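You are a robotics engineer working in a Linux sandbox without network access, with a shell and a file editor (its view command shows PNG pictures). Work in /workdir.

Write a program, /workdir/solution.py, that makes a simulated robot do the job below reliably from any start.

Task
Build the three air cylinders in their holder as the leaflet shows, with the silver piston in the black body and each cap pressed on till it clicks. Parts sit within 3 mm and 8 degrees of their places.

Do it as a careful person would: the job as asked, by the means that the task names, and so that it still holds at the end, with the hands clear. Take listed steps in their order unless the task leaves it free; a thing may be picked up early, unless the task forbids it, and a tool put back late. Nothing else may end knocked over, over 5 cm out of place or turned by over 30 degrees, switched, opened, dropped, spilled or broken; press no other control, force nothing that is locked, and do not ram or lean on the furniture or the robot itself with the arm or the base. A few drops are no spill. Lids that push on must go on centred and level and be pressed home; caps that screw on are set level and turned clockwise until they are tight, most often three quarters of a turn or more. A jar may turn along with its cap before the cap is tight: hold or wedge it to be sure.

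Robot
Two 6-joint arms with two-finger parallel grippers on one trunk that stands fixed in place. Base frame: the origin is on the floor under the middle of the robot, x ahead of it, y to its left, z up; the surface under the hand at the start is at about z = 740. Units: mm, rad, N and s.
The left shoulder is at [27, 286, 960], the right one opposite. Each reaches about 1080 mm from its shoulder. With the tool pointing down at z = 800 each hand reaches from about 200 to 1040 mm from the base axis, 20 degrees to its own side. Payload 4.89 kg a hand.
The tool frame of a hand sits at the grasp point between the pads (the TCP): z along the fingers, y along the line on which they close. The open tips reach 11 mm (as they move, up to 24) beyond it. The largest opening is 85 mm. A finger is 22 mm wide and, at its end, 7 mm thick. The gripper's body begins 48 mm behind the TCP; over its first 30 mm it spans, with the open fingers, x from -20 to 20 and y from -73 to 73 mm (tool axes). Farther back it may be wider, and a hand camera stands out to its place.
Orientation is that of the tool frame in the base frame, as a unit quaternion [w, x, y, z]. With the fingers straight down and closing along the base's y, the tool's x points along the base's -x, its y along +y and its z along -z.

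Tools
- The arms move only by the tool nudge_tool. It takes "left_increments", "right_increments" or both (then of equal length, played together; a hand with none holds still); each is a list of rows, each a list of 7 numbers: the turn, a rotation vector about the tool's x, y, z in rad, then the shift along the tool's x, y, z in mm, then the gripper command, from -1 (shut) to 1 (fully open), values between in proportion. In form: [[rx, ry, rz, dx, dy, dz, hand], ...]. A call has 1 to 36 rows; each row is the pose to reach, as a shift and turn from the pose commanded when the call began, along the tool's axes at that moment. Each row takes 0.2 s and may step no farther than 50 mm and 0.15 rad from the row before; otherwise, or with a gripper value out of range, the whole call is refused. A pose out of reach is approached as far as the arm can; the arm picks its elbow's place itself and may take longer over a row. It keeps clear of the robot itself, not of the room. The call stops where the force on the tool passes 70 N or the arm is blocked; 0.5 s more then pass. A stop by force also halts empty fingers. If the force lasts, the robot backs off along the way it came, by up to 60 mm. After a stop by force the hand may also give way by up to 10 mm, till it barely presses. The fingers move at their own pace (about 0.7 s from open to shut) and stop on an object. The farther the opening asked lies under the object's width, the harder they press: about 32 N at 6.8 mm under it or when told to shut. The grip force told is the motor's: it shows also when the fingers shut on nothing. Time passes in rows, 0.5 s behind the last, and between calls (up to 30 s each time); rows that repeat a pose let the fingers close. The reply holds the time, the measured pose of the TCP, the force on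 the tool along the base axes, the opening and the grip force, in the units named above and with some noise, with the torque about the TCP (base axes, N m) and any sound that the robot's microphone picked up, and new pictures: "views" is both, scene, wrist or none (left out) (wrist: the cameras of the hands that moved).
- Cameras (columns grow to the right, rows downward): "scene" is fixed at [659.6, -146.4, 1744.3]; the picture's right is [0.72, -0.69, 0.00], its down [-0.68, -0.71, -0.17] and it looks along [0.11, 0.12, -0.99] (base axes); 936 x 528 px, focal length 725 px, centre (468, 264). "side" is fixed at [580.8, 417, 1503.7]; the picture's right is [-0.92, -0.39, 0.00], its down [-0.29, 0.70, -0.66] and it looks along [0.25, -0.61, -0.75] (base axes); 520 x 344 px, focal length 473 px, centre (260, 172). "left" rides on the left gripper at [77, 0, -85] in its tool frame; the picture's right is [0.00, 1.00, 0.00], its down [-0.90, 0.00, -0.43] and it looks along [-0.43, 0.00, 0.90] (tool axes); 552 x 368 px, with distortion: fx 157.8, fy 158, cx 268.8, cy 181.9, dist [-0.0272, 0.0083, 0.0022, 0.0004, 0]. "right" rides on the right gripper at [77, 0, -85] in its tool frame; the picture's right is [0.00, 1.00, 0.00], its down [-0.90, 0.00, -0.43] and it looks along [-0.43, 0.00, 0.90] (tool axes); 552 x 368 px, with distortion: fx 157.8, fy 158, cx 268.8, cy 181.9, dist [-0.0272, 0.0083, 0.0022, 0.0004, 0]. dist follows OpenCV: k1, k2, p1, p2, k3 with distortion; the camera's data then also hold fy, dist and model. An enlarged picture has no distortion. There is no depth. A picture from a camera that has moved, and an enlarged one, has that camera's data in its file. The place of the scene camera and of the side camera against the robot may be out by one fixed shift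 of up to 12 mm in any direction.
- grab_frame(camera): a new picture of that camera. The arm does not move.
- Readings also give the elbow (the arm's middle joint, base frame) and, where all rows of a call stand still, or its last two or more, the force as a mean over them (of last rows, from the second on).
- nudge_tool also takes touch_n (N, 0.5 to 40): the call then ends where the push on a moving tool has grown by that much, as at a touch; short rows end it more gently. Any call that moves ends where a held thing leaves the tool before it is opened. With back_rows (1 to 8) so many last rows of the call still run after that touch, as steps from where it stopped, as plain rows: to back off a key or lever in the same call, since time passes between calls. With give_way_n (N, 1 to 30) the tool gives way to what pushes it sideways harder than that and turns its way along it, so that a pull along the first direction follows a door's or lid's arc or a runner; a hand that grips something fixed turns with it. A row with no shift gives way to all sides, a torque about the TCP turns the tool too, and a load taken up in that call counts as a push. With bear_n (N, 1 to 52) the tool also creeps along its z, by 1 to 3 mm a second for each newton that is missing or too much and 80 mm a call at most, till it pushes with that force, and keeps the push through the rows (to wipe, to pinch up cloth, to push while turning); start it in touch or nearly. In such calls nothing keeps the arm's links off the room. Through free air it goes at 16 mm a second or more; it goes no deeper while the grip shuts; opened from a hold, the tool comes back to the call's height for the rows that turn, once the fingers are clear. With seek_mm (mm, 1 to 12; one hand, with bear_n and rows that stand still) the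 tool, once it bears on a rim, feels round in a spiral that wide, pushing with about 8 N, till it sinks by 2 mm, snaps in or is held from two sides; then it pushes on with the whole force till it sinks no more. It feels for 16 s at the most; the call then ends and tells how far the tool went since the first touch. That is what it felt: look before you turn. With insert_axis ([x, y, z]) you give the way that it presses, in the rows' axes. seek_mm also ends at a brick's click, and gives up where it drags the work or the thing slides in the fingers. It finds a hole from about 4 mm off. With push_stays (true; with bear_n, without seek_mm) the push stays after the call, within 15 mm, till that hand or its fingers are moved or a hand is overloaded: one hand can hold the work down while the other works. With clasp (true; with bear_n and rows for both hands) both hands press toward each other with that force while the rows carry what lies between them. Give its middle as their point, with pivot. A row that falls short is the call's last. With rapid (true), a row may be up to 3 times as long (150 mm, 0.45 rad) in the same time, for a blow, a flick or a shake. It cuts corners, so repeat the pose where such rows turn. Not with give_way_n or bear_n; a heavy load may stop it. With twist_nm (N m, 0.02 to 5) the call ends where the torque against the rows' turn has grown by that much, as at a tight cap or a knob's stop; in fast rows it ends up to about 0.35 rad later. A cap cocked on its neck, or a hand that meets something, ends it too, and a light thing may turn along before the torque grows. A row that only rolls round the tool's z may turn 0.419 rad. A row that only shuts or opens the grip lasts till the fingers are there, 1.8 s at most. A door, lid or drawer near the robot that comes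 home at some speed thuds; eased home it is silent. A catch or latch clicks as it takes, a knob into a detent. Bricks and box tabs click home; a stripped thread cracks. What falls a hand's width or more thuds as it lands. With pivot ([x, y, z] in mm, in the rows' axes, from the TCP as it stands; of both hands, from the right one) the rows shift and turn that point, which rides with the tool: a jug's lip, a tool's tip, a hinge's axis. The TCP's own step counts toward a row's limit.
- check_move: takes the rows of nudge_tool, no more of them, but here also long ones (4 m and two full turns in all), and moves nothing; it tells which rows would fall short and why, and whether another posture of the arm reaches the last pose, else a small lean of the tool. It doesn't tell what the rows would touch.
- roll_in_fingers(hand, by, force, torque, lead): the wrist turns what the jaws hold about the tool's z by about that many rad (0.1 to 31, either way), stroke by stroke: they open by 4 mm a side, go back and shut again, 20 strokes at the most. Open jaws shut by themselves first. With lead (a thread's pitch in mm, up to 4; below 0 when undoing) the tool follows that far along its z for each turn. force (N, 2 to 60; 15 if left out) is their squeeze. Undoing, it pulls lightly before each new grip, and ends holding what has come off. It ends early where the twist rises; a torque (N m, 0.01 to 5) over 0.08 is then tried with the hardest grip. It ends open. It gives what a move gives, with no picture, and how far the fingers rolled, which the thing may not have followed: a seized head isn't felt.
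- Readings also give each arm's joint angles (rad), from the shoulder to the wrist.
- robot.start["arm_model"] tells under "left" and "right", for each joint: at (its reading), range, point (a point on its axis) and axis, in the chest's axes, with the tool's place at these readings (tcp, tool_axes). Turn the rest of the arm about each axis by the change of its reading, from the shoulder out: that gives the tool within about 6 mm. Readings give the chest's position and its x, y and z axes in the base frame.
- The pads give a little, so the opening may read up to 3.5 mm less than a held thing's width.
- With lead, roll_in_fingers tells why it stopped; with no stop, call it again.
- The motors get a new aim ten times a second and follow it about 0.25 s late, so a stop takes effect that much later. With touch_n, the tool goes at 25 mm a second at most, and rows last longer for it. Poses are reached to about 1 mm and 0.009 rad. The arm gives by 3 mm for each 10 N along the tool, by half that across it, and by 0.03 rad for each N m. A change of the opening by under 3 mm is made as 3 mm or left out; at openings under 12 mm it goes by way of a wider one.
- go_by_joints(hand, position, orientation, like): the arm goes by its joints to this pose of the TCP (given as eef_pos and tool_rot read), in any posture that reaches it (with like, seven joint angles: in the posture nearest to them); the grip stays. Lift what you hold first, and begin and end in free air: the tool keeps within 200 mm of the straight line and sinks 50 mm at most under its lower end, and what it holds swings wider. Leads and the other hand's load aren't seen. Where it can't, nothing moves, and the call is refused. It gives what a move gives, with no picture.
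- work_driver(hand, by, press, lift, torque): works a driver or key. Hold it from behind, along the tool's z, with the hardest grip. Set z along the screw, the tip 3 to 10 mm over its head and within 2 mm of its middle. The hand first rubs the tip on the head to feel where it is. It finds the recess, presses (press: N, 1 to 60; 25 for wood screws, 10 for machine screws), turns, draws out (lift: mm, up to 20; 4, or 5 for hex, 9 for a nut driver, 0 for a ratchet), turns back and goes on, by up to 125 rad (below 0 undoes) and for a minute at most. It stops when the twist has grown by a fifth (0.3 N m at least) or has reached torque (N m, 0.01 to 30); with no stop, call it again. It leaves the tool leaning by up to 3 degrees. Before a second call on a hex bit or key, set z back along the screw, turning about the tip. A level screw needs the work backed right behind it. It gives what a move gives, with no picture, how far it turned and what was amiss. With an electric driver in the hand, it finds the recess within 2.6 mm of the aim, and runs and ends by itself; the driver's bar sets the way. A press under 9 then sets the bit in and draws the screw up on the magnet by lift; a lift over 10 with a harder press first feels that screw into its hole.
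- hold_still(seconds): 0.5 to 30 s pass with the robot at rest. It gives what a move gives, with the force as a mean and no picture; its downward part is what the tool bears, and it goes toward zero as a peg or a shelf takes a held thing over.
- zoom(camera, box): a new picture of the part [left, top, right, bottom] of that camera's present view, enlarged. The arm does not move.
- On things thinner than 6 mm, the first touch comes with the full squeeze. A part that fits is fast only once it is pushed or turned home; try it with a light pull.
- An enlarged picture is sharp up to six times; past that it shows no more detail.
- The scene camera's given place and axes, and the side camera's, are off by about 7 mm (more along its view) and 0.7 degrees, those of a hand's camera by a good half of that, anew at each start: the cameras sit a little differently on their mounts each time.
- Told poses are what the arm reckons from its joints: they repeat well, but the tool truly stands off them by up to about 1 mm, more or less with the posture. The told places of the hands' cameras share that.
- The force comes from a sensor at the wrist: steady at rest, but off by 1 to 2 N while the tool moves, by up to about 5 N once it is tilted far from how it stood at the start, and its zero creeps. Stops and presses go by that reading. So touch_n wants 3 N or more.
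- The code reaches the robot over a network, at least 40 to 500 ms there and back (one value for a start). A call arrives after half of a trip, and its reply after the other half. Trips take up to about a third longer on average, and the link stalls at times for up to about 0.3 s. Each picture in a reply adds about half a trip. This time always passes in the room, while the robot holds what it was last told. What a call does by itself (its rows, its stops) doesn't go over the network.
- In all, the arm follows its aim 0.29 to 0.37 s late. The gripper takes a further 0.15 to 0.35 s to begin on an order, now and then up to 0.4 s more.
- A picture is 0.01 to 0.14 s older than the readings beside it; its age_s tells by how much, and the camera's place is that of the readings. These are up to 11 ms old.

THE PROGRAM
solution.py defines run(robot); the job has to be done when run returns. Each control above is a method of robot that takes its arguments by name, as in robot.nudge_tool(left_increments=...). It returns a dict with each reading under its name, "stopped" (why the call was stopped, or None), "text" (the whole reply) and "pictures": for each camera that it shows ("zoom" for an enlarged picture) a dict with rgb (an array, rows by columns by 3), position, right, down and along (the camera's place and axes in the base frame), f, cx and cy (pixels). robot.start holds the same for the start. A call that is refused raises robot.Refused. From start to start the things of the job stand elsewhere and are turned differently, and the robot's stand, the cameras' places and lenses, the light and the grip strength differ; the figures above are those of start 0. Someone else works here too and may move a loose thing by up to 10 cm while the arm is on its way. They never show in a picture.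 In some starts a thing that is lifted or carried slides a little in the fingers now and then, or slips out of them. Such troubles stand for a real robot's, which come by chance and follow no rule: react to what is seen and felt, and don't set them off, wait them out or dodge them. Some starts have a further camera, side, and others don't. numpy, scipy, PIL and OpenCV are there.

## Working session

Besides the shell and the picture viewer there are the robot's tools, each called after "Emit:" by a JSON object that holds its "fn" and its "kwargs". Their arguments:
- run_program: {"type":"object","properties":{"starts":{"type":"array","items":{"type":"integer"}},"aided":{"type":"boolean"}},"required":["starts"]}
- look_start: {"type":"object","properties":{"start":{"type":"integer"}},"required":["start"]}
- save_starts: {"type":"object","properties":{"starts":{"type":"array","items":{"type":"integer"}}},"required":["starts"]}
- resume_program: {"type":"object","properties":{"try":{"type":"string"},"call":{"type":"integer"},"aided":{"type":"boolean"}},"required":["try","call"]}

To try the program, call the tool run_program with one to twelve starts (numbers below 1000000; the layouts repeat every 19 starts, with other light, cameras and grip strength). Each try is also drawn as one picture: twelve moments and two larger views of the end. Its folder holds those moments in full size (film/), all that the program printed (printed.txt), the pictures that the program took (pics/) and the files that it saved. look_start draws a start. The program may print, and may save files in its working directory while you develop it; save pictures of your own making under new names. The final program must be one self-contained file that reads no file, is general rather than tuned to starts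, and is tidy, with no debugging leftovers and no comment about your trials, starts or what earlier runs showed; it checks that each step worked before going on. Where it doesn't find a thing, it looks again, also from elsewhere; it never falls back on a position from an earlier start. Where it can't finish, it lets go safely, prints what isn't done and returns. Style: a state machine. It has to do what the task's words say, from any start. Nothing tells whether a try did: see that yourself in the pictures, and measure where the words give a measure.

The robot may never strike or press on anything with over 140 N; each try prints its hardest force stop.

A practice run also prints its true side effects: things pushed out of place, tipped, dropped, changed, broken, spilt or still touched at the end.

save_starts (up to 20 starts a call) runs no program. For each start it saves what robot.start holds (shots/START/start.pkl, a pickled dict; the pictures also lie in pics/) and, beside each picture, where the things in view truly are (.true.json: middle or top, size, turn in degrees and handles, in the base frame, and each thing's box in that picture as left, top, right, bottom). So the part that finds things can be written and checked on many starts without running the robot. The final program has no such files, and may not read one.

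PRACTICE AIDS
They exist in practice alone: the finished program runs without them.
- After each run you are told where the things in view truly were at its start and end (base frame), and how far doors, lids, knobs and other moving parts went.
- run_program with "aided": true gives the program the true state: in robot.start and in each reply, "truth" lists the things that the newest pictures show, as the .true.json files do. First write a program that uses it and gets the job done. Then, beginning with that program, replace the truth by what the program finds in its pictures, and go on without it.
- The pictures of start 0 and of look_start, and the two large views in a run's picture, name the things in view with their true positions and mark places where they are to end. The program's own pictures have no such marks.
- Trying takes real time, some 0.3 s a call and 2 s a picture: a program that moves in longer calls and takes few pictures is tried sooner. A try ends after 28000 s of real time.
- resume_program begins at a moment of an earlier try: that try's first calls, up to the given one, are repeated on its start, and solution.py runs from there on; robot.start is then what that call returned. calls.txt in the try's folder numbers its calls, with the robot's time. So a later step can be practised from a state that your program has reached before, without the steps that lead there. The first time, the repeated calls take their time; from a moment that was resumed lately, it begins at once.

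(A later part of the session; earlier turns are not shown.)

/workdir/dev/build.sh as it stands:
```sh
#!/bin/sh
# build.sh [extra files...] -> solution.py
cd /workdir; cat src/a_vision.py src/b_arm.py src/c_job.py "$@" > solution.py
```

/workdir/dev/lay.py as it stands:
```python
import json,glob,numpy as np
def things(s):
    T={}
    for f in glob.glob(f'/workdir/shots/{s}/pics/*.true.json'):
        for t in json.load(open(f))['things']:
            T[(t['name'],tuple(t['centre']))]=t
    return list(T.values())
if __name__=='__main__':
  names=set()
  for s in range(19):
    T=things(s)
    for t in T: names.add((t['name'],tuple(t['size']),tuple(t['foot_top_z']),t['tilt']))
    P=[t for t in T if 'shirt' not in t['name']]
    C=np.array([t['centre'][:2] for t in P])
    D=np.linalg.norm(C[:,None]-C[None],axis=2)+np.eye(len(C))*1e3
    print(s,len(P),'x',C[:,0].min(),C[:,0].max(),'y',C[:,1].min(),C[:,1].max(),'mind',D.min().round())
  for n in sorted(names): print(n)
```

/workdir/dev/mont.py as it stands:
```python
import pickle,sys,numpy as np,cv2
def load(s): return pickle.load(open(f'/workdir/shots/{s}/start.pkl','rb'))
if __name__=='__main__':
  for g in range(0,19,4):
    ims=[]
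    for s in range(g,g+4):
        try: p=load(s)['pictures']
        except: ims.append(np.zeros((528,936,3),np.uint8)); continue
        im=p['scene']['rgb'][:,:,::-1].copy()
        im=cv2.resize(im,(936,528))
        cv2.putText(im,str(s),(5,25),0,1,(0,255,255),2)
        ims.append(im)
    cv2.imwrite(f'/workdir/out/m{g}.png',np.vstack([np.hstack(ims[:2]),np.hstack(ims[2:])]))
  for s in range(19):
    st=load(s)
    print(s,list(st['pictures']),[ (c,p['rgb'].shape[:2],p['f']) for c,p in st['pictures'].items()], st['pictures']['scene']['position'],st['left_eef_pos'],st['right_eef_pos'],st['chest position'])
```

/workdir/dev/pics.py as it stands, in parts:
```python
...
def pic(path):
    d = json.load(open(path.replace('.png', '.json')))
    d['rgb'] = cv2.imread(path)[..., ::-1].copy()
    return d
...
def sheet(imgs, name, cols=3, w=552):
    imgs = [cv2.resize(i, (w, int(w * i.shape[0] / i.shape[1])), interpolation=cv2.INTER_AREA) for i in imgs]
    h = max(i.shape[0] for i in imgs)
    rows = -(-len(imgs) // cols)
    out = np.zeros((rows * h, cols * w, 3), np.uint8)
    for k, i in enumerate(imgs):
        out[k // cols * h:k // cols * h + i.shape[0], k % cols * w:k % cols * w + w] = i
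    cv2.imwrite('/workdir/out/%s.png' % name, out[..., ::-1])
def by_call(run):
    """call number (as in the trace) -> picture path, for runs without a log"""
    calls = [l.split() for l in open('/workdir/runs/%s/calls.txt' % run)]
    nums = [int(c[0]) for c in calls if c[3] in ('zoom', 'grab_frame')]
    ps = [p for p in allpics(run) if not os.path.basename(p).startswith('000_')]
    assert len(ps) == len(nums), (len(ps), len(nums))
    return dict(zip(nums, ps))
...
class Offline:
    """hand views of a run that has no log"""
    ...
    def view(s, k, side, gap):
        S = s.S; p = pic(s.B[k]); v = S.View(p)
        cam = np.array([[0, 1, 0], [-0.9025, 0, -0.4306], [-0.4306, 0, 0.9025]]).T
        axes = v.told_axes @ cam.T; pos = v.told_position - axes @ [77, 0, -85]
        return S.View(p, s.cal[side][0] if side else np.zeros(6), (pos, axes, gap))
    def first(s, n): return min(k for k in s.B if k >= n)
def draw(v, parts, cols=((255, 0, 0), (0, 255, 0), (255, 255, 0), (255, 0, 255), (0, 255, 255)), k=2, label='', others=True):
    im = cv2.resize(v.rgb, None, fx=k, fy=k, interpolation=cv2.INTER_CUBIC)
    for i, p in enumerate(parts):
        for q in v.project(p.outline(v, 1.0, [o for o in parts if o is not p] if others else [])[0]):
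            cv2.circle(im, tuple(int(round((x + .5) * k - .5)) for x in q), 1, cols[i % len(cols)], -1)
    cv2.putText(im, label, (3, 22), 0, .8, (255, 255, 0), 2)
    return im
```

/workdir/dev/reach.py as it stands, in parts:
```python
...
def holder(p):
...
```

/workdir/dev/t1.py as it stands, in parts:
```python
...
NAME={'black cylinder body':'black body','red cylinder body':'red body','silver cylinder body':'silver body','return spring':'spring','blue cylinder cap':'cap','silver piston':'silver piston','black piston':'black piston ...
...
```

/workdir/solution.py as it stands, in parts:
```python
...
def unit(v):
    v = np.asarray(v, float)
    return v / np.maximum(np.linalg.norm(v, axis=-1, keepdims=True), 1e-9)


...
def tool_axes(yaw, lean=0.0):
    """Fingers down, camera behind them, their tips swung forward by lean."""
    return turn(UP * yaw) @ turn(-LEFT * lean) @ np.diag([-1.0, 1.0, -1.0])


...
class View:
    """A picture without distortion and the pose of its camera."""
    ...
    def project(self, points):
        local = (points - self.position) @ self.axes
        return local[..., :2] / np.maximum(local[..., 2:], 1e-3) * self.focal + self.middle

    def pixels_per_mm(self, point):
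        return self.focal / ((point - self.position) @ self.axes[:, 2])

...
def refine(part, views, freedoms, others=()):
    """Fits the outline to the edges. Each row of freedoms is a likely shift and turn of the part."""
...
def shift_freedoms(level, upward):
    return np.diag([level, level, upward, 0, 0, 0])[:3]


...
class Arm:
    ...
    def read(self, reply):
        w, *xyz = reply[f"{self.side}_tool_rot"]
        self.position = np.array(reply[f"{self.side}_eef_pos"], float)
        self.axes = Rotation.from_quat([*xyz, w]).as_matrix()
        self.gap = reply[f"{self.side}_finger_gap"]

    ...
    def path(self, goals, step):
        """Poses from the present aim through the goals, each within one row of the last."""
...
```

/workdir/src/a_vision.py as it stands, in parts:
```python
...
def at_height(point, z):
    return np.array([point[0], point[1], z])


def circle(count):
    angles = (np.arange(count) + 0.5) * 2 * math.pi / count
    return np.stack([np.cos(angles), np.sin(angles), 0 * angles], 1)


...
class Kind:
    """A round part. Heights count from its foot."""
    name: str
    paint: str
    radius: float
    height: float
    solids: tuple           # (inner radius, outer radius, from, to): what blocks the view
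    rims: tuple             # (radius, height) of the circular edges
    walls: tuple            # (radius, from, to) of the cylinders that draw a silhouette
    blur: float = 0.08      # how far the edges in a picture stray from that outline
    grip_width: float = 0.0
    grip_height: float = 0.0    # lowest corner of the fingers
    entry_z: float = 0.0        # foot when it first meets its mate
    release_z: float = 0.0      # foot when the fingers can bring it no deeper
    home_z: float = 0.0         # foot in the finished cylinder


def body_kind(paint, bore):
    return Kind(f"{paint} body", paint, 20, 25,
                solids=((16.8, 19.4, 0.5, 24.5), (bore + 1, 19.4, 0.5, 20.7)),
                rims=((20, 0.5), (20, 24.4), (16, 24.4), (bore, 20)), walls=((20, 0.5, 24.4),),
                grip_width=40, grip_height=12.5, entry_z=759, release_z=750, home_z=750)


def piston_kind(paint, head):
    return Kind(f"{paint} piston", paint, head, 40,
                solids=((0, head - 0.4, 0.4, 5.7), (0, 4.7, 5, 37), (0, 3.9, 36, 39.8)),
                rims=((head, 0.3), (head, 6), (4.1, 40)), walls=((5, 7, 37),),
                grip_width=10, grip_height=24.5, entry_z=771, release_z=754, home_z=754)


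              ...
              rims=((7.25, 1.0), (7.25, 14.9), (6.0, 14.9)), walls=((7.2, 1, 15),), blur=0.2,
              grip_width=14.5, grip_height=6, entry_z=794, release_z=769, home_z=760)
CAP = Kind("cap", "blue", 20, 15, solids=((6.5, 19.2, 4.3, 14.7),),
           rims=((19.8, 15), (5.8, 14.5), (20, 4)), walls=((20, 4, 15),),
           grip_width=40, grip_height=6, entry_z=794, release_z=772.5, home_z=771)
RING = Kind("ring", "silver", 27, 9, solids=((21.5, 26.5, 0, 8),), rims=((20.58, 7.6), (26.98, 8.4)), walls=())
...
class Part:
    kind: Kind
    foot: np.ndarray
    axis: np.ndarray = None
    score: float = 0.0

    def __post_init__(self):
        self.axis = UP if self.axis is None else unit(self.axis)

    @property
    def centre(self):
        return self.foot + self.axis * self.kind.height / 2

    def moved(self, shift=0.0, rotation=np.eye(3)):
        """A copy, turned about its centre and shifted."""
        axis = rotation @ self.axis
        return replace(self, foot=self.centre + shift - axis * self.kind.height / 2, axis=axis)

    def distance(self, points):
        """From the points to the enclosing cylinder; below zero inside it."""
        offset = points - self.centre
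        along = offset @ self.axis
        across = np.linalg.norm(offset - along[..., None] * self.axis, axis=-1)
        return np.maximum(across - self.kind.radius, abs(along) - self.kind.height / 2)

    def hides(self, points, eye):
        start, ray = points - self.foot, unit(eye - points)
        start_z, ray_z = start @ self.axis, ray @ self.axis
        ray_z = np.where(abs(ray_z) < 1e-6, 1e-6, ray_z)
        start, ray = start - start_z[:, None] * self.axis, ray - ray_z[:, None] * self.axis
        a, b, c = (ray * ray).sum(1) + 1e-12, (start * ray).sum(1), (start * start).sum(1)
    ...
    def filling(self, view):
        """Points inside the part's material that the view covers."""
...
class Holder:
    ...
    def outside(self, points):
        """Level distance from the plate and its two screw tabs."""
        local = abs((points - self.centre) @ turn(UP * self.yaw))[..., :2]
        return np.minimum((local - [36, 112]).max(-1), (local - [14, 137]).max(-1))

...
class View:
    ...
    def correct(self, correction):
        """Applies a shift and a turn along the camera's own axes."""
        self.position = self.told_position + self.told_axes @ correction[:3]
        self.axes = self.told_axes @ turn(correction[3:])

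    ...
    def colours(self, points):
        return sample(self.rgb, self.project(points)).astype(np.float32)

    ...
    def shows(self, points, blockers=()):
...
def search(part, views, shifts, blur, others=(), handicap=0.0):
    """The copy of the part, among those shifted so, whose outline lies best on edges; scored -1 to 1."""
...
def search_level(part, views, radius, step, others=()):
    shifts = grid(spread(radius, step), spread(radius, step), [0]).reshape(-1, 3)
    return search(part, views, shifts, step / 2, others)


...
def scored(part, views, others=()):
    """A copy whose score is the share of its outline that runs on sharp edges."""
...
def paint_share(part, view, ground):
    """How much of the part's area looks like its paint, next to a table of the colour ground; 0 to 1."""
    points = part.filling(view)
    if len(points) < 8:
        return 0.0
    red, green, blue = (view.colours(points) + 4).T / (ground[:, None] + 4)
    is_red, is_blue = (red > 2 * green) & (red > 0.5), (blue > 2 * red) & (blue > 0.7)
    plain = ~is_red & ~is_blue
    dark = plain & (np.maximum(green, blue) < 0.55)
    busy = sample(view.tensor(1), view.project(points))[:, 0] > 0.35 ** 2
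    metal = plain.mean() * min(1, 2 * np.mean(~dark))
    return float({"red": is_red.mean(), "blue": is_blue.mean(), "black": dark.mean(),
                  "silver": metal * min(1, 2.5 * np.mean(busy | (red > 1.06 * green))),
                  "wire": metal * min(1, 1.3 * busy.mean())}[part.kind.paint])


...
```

View /workdir/out/a.png

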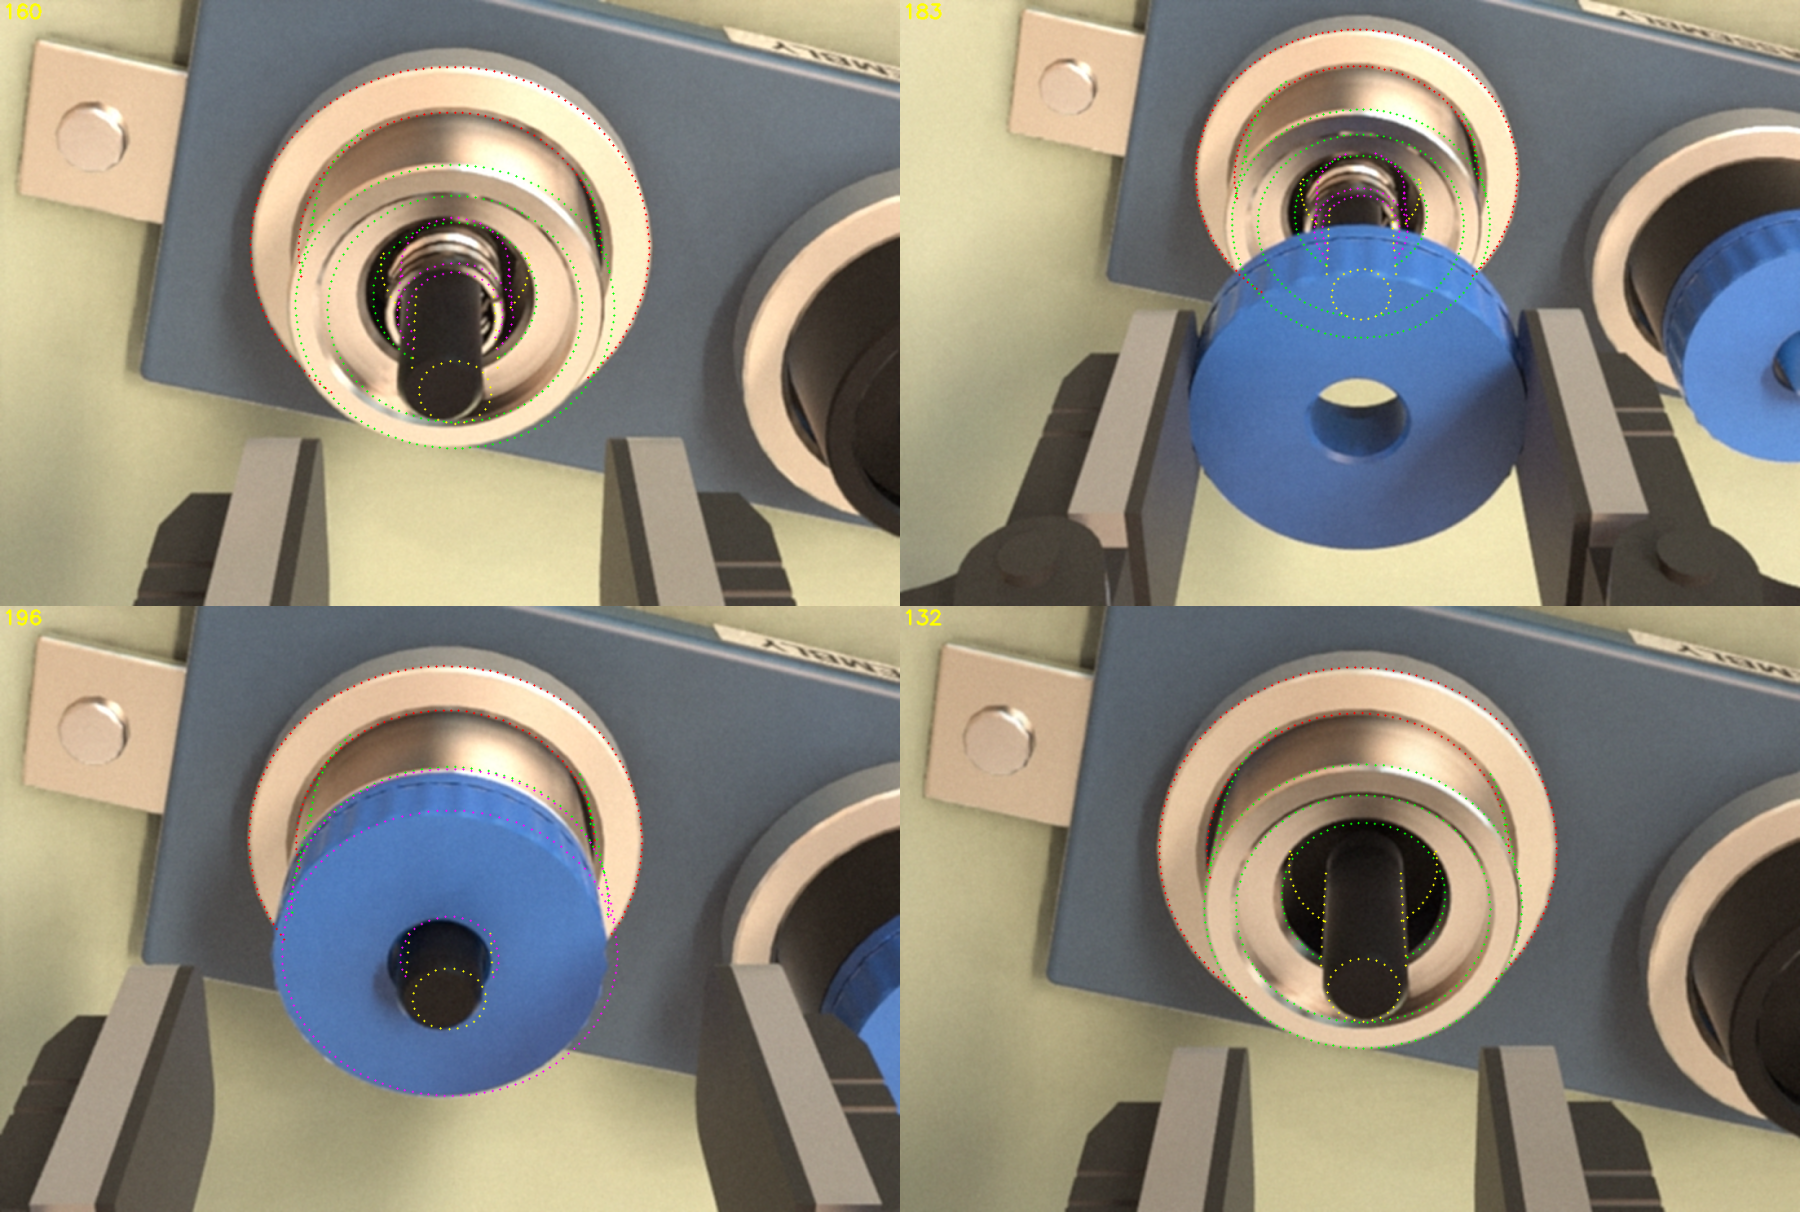

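```bash
cd /workdir; cat runs/00[345]*/printed.txt | grep -o "stopped in row[^']*" | sed -E 's/row [0-9]+ \((left|right) hand\)//; s/[0-9.]+ N/N/' | sort | uniq -c; python3 - <<'E'
import sys,json,numpy as np; sys.path[:0]=['/workdir','/workdir/dev']
from mont import load
import solution as S
for s in (20,21,22,23,24):
    a=json.load(open(f'/workdir/runs/005_start{s}/pics/000_scene.json')); b=load(s-19)['pictures']['scene']
    print(a['position'],a['f'],'|',b['position'],b['f'], json.load(open(f'/workdir/runs/005_start{s}/pics/000_left.json'))['f'], load(s-19)['pictures']['left']['f'])
# wrist roll for twist / lean
for lean in (-1.2,-.85,-.4,0,.5,.9):
    out=[]
    for tw in (-2.9,-2.6,-2.3,-1.57,1.57,2.3,2.6,2.9):
        rolls=[]
        for p in ([680,-100,760],[700,-400,760],[800,100,760]):
            sh=np.array([60,-420,960.]); p=np.array(p,float); b=np.arctan2(*(p-sh)[1::-1]); A=S.tool_axes(b+tw,lean); f=A[:,2]
            w=p-242*f-sh; h=np.arctan2(w[1],w[0])-np.arcsin(134/np.hypot(*w[:2])); n=np.array([-np.sin(h),np.cos(h),0]); ax=S.unit(np.cross(f,n))
            rolls.append(np.arctan2(ax@A[:,1],-ax@A[:,0]))
        out.append('%.1f:%s'%(tw,np.round(rolls,1)))
    print(lean,*out)
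E
```

```text
      1 stopped in : it sank and bears again, or is held from two sides; the commanded pose is now the measured one
     48 stopped in : the force on the tool changed by as much as was asked; the commanded pose now lies on the row
      8 stopped in : the held thing left the tool; the commanded pose is now the measured one
[509.7, 48.1, 1715.8] 648.0 | [ 569.6  275.8 1657. ] 717.4 157.8 157.8
[548.1, -185.9, 1722.8] 716.0 | [ 476.1  -26.  1706.3] 645.2 157.8 157.8
[558.6, -132.4, 1728.2] 725.3 | [ 600.9 -139.  1735. ] 524.1 157.8 157.8
[402.5, -62.4, 1679.8] 701.0 | [ 461.3 -193.  1706.6] 587.6 157.8 157.8
[670.5, -210.9, 1823.4] 707.8 | [ 879.5 -132.5 1800.8] 648.8 157.8 157.8
-1.2 -2.9:[2.9 2.9 2.9] -2.6:[2.6 2.5 2.7] -2.3:[2.1 1.9 2.3] -1.6:[0.6 0.5 0.7] 1.6:[-1.2 -1.2 -1.3] 2.3:[-2.7 -2.7 -2.7] 2.6:[-2.9 -2.9 -2.9] 2.9:[-3.1 -3.1 -3.1]
-0.85 -2.9:[2.7 2.7 2.8] -2.6:[2.4 2.3 2.5] -2.3:[2.  1.9 2.1] -1.6:[0.9 0.9 1.1] 1.6:[-1.5 -1.5 -1.5] 2.3:[-2.5 -2.5 -2.5] 2.6:[-2.8 -2.8 -2.8] 2.9:[-3.1 -3.1 -3.1]
-0.4 -2.9:[2.7 2.6 2.7] -2.6:[2.3 2.3 2.4] -2.3:[2.  2.  2.1] -1.6:[1.2 1.2 1.3] 1.6:[-1.6 -1.6 -1.6] 2.3:[-2.4 -2.5 -2.4] 2.6:[-2.8 -2.8 -2.7] 2.9:[-3.1 -3.1 -3. ]
0 -2.9:[2.7 2.7 2.8] -2.6:[2.4 2.4 2.5] -2.3:[2.1 2.1 2.2] -1.6:[1.4 1.4 1.4] 1.6:[-1.8 -1.8 -1.7] 2.3:[-2.5 -2.5 -2.4] 2.6:[-2.8 -2.8 -2.7] 2.9:[-3.1 -3.1 -3. ]
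0.5 -2.9:[2.8 2.8 2.8] -2.6:[2.6 2.6 2.6] -2.3:[2.3 2.3 2.3] -1.6:[1.5 1.5 1.5] 1.6:[-2.  -2.  -1.9] 2.3:[-2.6 -2.7 -2.6] 2.6:[-2.9 -2.9 -2.8] 2.9:[-3.1 -3.1 -3.1]
0.9 -2.9:[2.9 2.9 2.9] -2.6:[2.8 2.7 2.8] -2.3:[2.5 2.5 2.5] -1.6:[1.7 1.7 1.7] 1.6:[-2.2 -2.3 -2.1] 2.3:[-2.8 -2.8 -2.8] 2.6:[-3.  -3.  -2.9] 2.9:[-3.1 -3.1 -3.1]
```

```bash
cd /workdir; cat > /tmp/a.py <<'E'
import sys; sys.path[:0]=['/workdir','/workdir/dev']
import solution as S, numpy as np, cv2
from pics import *
B=by_call('005_start21'); ims=[]
for k in B:
    if 147<=k<=192:
        p=pic(B[k]); v=S.View(p); q=v.project(np.array([750,-232,748.]))
        if (q>30).all() and (q<np.array(p['rgb'].shape[1::-1])-30).all():
            r=int(70*v.pixels_per_mm(np.array([750,-232,748.]))); im=cv2.getRectSubPix(p['rgb'],(3*r//2*2//2,r),tuple(q)); im=cv2.resize(im,(552,368),interpolation=cv2.INTER_CUBIC); cv2.putText(im,str(k),(3,14),0,.5,(255,0,0),1); ims.append(im)
sheet(ims,'a',3)
E
python3 /tmp/a.py
```

```text
(no output)
```

View /workdir/out/a.png

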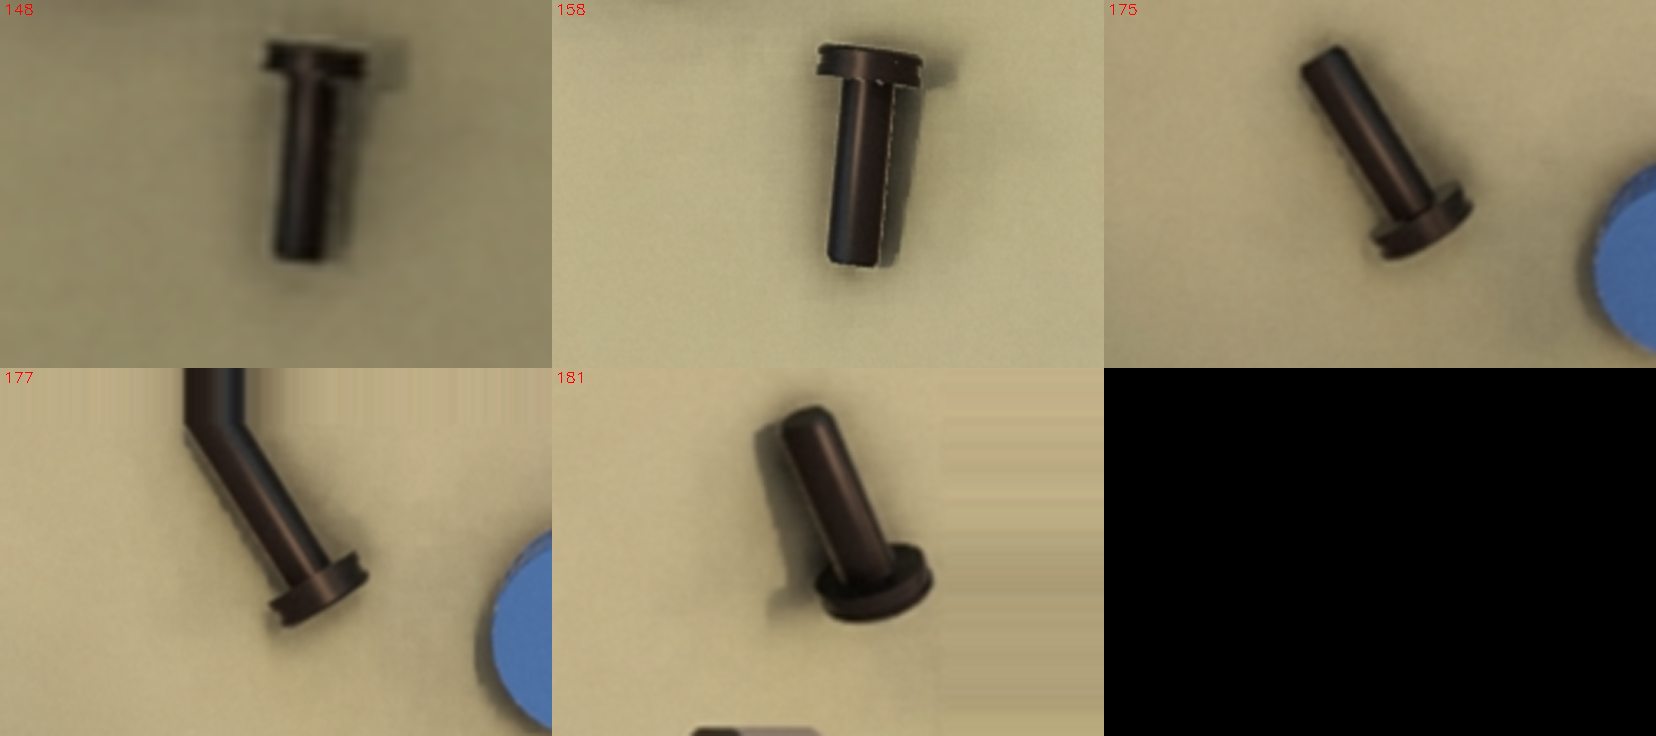

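```bash
cd /workdir; cp -r src src_v1; python3 - <<'E'
import re
p='/workdir/src/a_vision.py'; s=open(p).read()
s=s.replace('''    home_z: float = 0.0         # foot in the finished cylinder
''','''    home_z: float = 0.0         # foot in the finished cylinder
    turning_grip: float = 0.0   # where the fingers take it when it has fallen over
''')
s=s.replace("solids=((16.8, 19.4, 0.5, 24.5), (bore + 1, 19.4, 0.5, 20.7)),","solids=((16.8, 19.4, 0.5, 24.5), (bore + 1, 19.4, 0.5, 20.7), (0, 19.4, 0.6, 4)),")
s=s.replace("release_z=750, home_z=750)","release_z=750, home_z=750, turning_grip=19)")
s=s.replace("release_z=754, home_z=754)","release_z=754, home_z=754, turning_grip=30)")
s=s.replace("release_z=769, home_z=760)","release_z=769, home_z=760, turning_grip=16)")
s=s.replace("release_z=772.5, home_z=771)","release_z=772.5, home_z=771, turning_grip=16)")
s=s.replace("rims=((19.8, 15), (5.8, 14.5), (20, 4)),","rims=((19.8, 15), (5.8, 14.5), (20, 4), (15.8, 0.4)),")
s=s.replace('''    def moved(self, shift''','''    @property
    def tilt(self):
        return math.atan2(math.hypot(*self.axis[:2]), self.axis[2])

    @property
    def lowest(self):
        slope = math.sin(self.tilt)
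        return min(self.foot[2] + z * self.axis[2] - radius * slope for radius, z in self.kind.rims) - 0.4

    def resting_at(self, point):
        """A copy with its centre over the point and its lowest edge at the point's height."""
        return self.moved(point - at_height(self.centre, self.lowest))

    def moved(self, shift''')
s=s.replace('''    is_red, is_blue = (red > 2 * green) & (red > 0.5), (blue > 2 * red) & (blue > 0.7)''','''    is_red, is_blue = (red > 1.7 * green) & (red > 0.5), (blue > 1.8 * red) & (blue > 0.7)''')
s=s.replace("dark = plain & (np.maximum(green, blue) < 0.55)","dark = plain & (np.maximum(green, blue) < 0.42)")
open(p,'w').write(s)
E
sh dev/build.sh dev/wrap.py
cat > /tmp/a.py <<'E'
import sys,pickle; sys.path[:0]=['/workdir','/workdir/dev']
import solution as S, numpy as np, cv2
from pics import *
from lay import things
from t1 import NAME
np.set_printoptions(precision=2,suppress=True,linewidth=200)
K={k.name:k for k in S.KINDS}
# colour ratios of true parts in the first survey and in hover views
rows={}
for st in (20,21,22,23,24,26,27):
    O=Offline(S,'005_start%d'%st); T=[S.Part(K[NAME[t['name']]],S.at_height(t['centre'],740)) for t in things(st%19) if t['name'] in NAME]
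    n0=[t['n'] for t in O.T if t['state']=='survey'][0]; n1=[t['n'] for t in O.T if t['state']=='locate'][0]
    views=[]
    for k in O.B:
        if n0<k<n1:
            v=S.View(pic(O.B[k])); v.correct(np.r_[(O.holder.centre-O.scene_holder.centre)@v.told_axes,0,0,0]); views.append(('scene',v,T))
    for t in O.T:
        if t['state']=='locate':
            kind=K[t['kind']]; xy=[float(x) for x in re.search(r'\[(.*)\]',t['info'])[1].split()]
            views.append(('hand',O.view(O.first(t['n']),t['info'].split()[0],kind.grip_width+12),[p for p in T if p.kind is kind and np.hypot(*(p.foot[:2]-xy))<5]))
    for tag,v,P in views:
        for p in P:
            if not v.shows(p.foot+S.circle(8)*30).all(): continue
            q=S.search_level(p,[v],8,1); q=S.scored(S.search_level(q,[v],1.5,.5),[v])
            ar=q.foot+S.circle(48)*((22 if p.kind.radius>15 else 10)+14); ar=ar[v.shows(ar)&(O.holder.outside(ar)>0)]; g=np.median(v.colours(ar),0)
            c=(v.colours(q.filling(v))+4)/(g+4)
            rows.setdefault((p.kind.name,tag),[]).append([q.score,S.paint_share(q,v,g),*np.percentile(np.maximum(c[:,1],c[:,2]),[25,50,75]),np.median(c[:,0]/c[:,1]),np.median(c[:,2]/c[:,0])])
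for k in sorted(rows):
    r=np.array(rows[k]); print('%-14s %-5s n=%2d'%(*k,len(r)),'min',r.min(0),'max',r.max(0))
E
python3 /tmp/a.py
```

```text
black body     hand  n= 6 min [0.85 0.94 0.12 0.17 0.19 1.11 0.83] max [0.96 0.99 0.2  0.26 0.31 1.2  0.93]
black body     scene n=15 min [0.49 0.94 0.14 0.17 0.22 1.11 0.84] max [0.95 1.   0.19 0.22 0.28 1.17 0.97]
black piston   hand  n=13 min [0.86 0.86 0.14 0.16 0.21 1.07 0.95] max [0.97 1.   0.23 0.26 0.28 1.15 1.06]
black piston   scene n=36 min [0.27 0.92 0.15 0.17 0.2  1.03 0.94] max [0.95 1.   0.26 0.27 0.32 1.14 1.1 ]
cap            hand  n=19 min [0.74 1.   1.18 1.19 1.2  0.63 2.6 ] max [0.96 1.   1.42 1.45 1.5  0.72 3.04]
cap            scene n=51 min [0.54 1.   1.22 1.23 1.23 0.61 2.33] max [0.97 1.   1.52 1.53 1.55 0.74 3.22]
red body       hand  n= 7 min [0.59 0.86 0.17 0.25 0.36 3.36 0.12] max [0.98 1.   0.31 0.39 0.54 5.2  0.27]
red body       scene n=21 min [0.45 0.88 0.19 0.27 0.39 3.22 0.13] max [0.99 1.   0.25 0.38 0.68 4.96 0.31]
silver body    hand  n= 7 min [0.83 1.   0.44 0.59 0.69 1.06 0.92] max [0.94 1.   0.89 1.21 1.43 1.15 1.03]
silver body    scene n=20 min [0.43 1.   0.68 0.76 0.95 1.08 0.89] max [0.88 1.   0.97 1.15 1.57 1.17 1.02]
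silver piston  hand  n= 7 min [0.74 1.   0.49 0.53 0.57 1.06 0.84] max [0.96 1.   0.81 0.88 1.39 1.19 1.03]
silver piston  scene n=17 min [0.34 1.   0.61 0.75 0.93 1.04 0.88] max [0.93 1.   0.78 1.21 1.29 1.15 1.03]
spring         hand  n=19 min [0.54 0.9  0.39 0.57 0.62 1.02 0.9 ] max [1.08 1.   0.81 0.94 1.28 1.09 0.99]
spring         scene n=53 min [0.21 0.97 0.53 0.69 0.73 1.   0.95] max [1.01 1.   0.97 1.08 1.33 1.07 1.09]
```

```bash
cd /workdir; cat > /tmp/a.py <<'E'
import sys,pickle; sys.path[:0]=['/workdir','/workdir/dev']
import solution as S, numpy as np, cv2
from pics import *
from lay import things
from t1 import NAME
np.set_printoptions(precision=2,suppress=True,linewidth=200)
K={k.name:k for k in S.KINDS}
ims=[]
def crop(v,q,label):
    im=draw(v,[q],k=3); c=(v.project(q.centre)+.5)*3; r=int(3*32*v.pixels_per_mm(q.centre)); im=cv2.resize(cv2.getRectSubPix(im,(2*r,2*r),tuple(c)),(400,400),interpolation=cv2.INTER_AREA); cv2.putText(im,label,(3,14),0,.5,(255,255,0),1); return im
for st in (20,21,22,23,24,26,27):
    O=Offline(S,'005_start%d'%st); T=[S.Part(K[NAME[t['name']]],S.at_height(t['centre'],740)) for t in things(st%19) if t['name'] in NAME]
    n0=[t['n'] for t in O.T if t['state']=='survey'][0]; n1=[t['n'] for t in O.T if t['state']=='locate'][0]
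    views=[]
    for k in O.B:
        if n0<k<n1:
            v=S.View(pic(O.B[k])); v.correct(np.r_[(O.holder.centre-O.scene_holder.centre)@v.told_axes,0,0,0]); views.append(('scene',v,T))
    for t in O.T:
        if t['state']=='locate':
            kind=K[t['kind']]; xy=[float(x) for x in re.search(r'\[(.*)\]',t['info'])[1].split()]
            views.append(('hand',O.view(O.first(t['n']),t['info'].split()[0],kind.grip_width+12),[p for p in T if p.kind is kind and np.hypot(*(p.foot[:2]-xy))<5]))
    for tag,v,P in views:
        for p in P:
            if not v.shows(p.foot+S.circle(8)*30).all(): continue
            q=S.search_level(p,[v],8,1); q=S.scored(S.search_level(q,[v],1.5,.5),[v])
            if q.score<.62:
                r=S.refine(q,[v],S.shift_freedoms(2,3)); 
                ims.append(crop(v,q,'%d %s %.2f %.2f %s'%(st,tag,q.score,r.score,(r.foot-q.foot).round(1))))
print(len(ims)); sheet(ims[:20],'a',5,360)
E
python3 /tmp/a.py
```

```text
52
```

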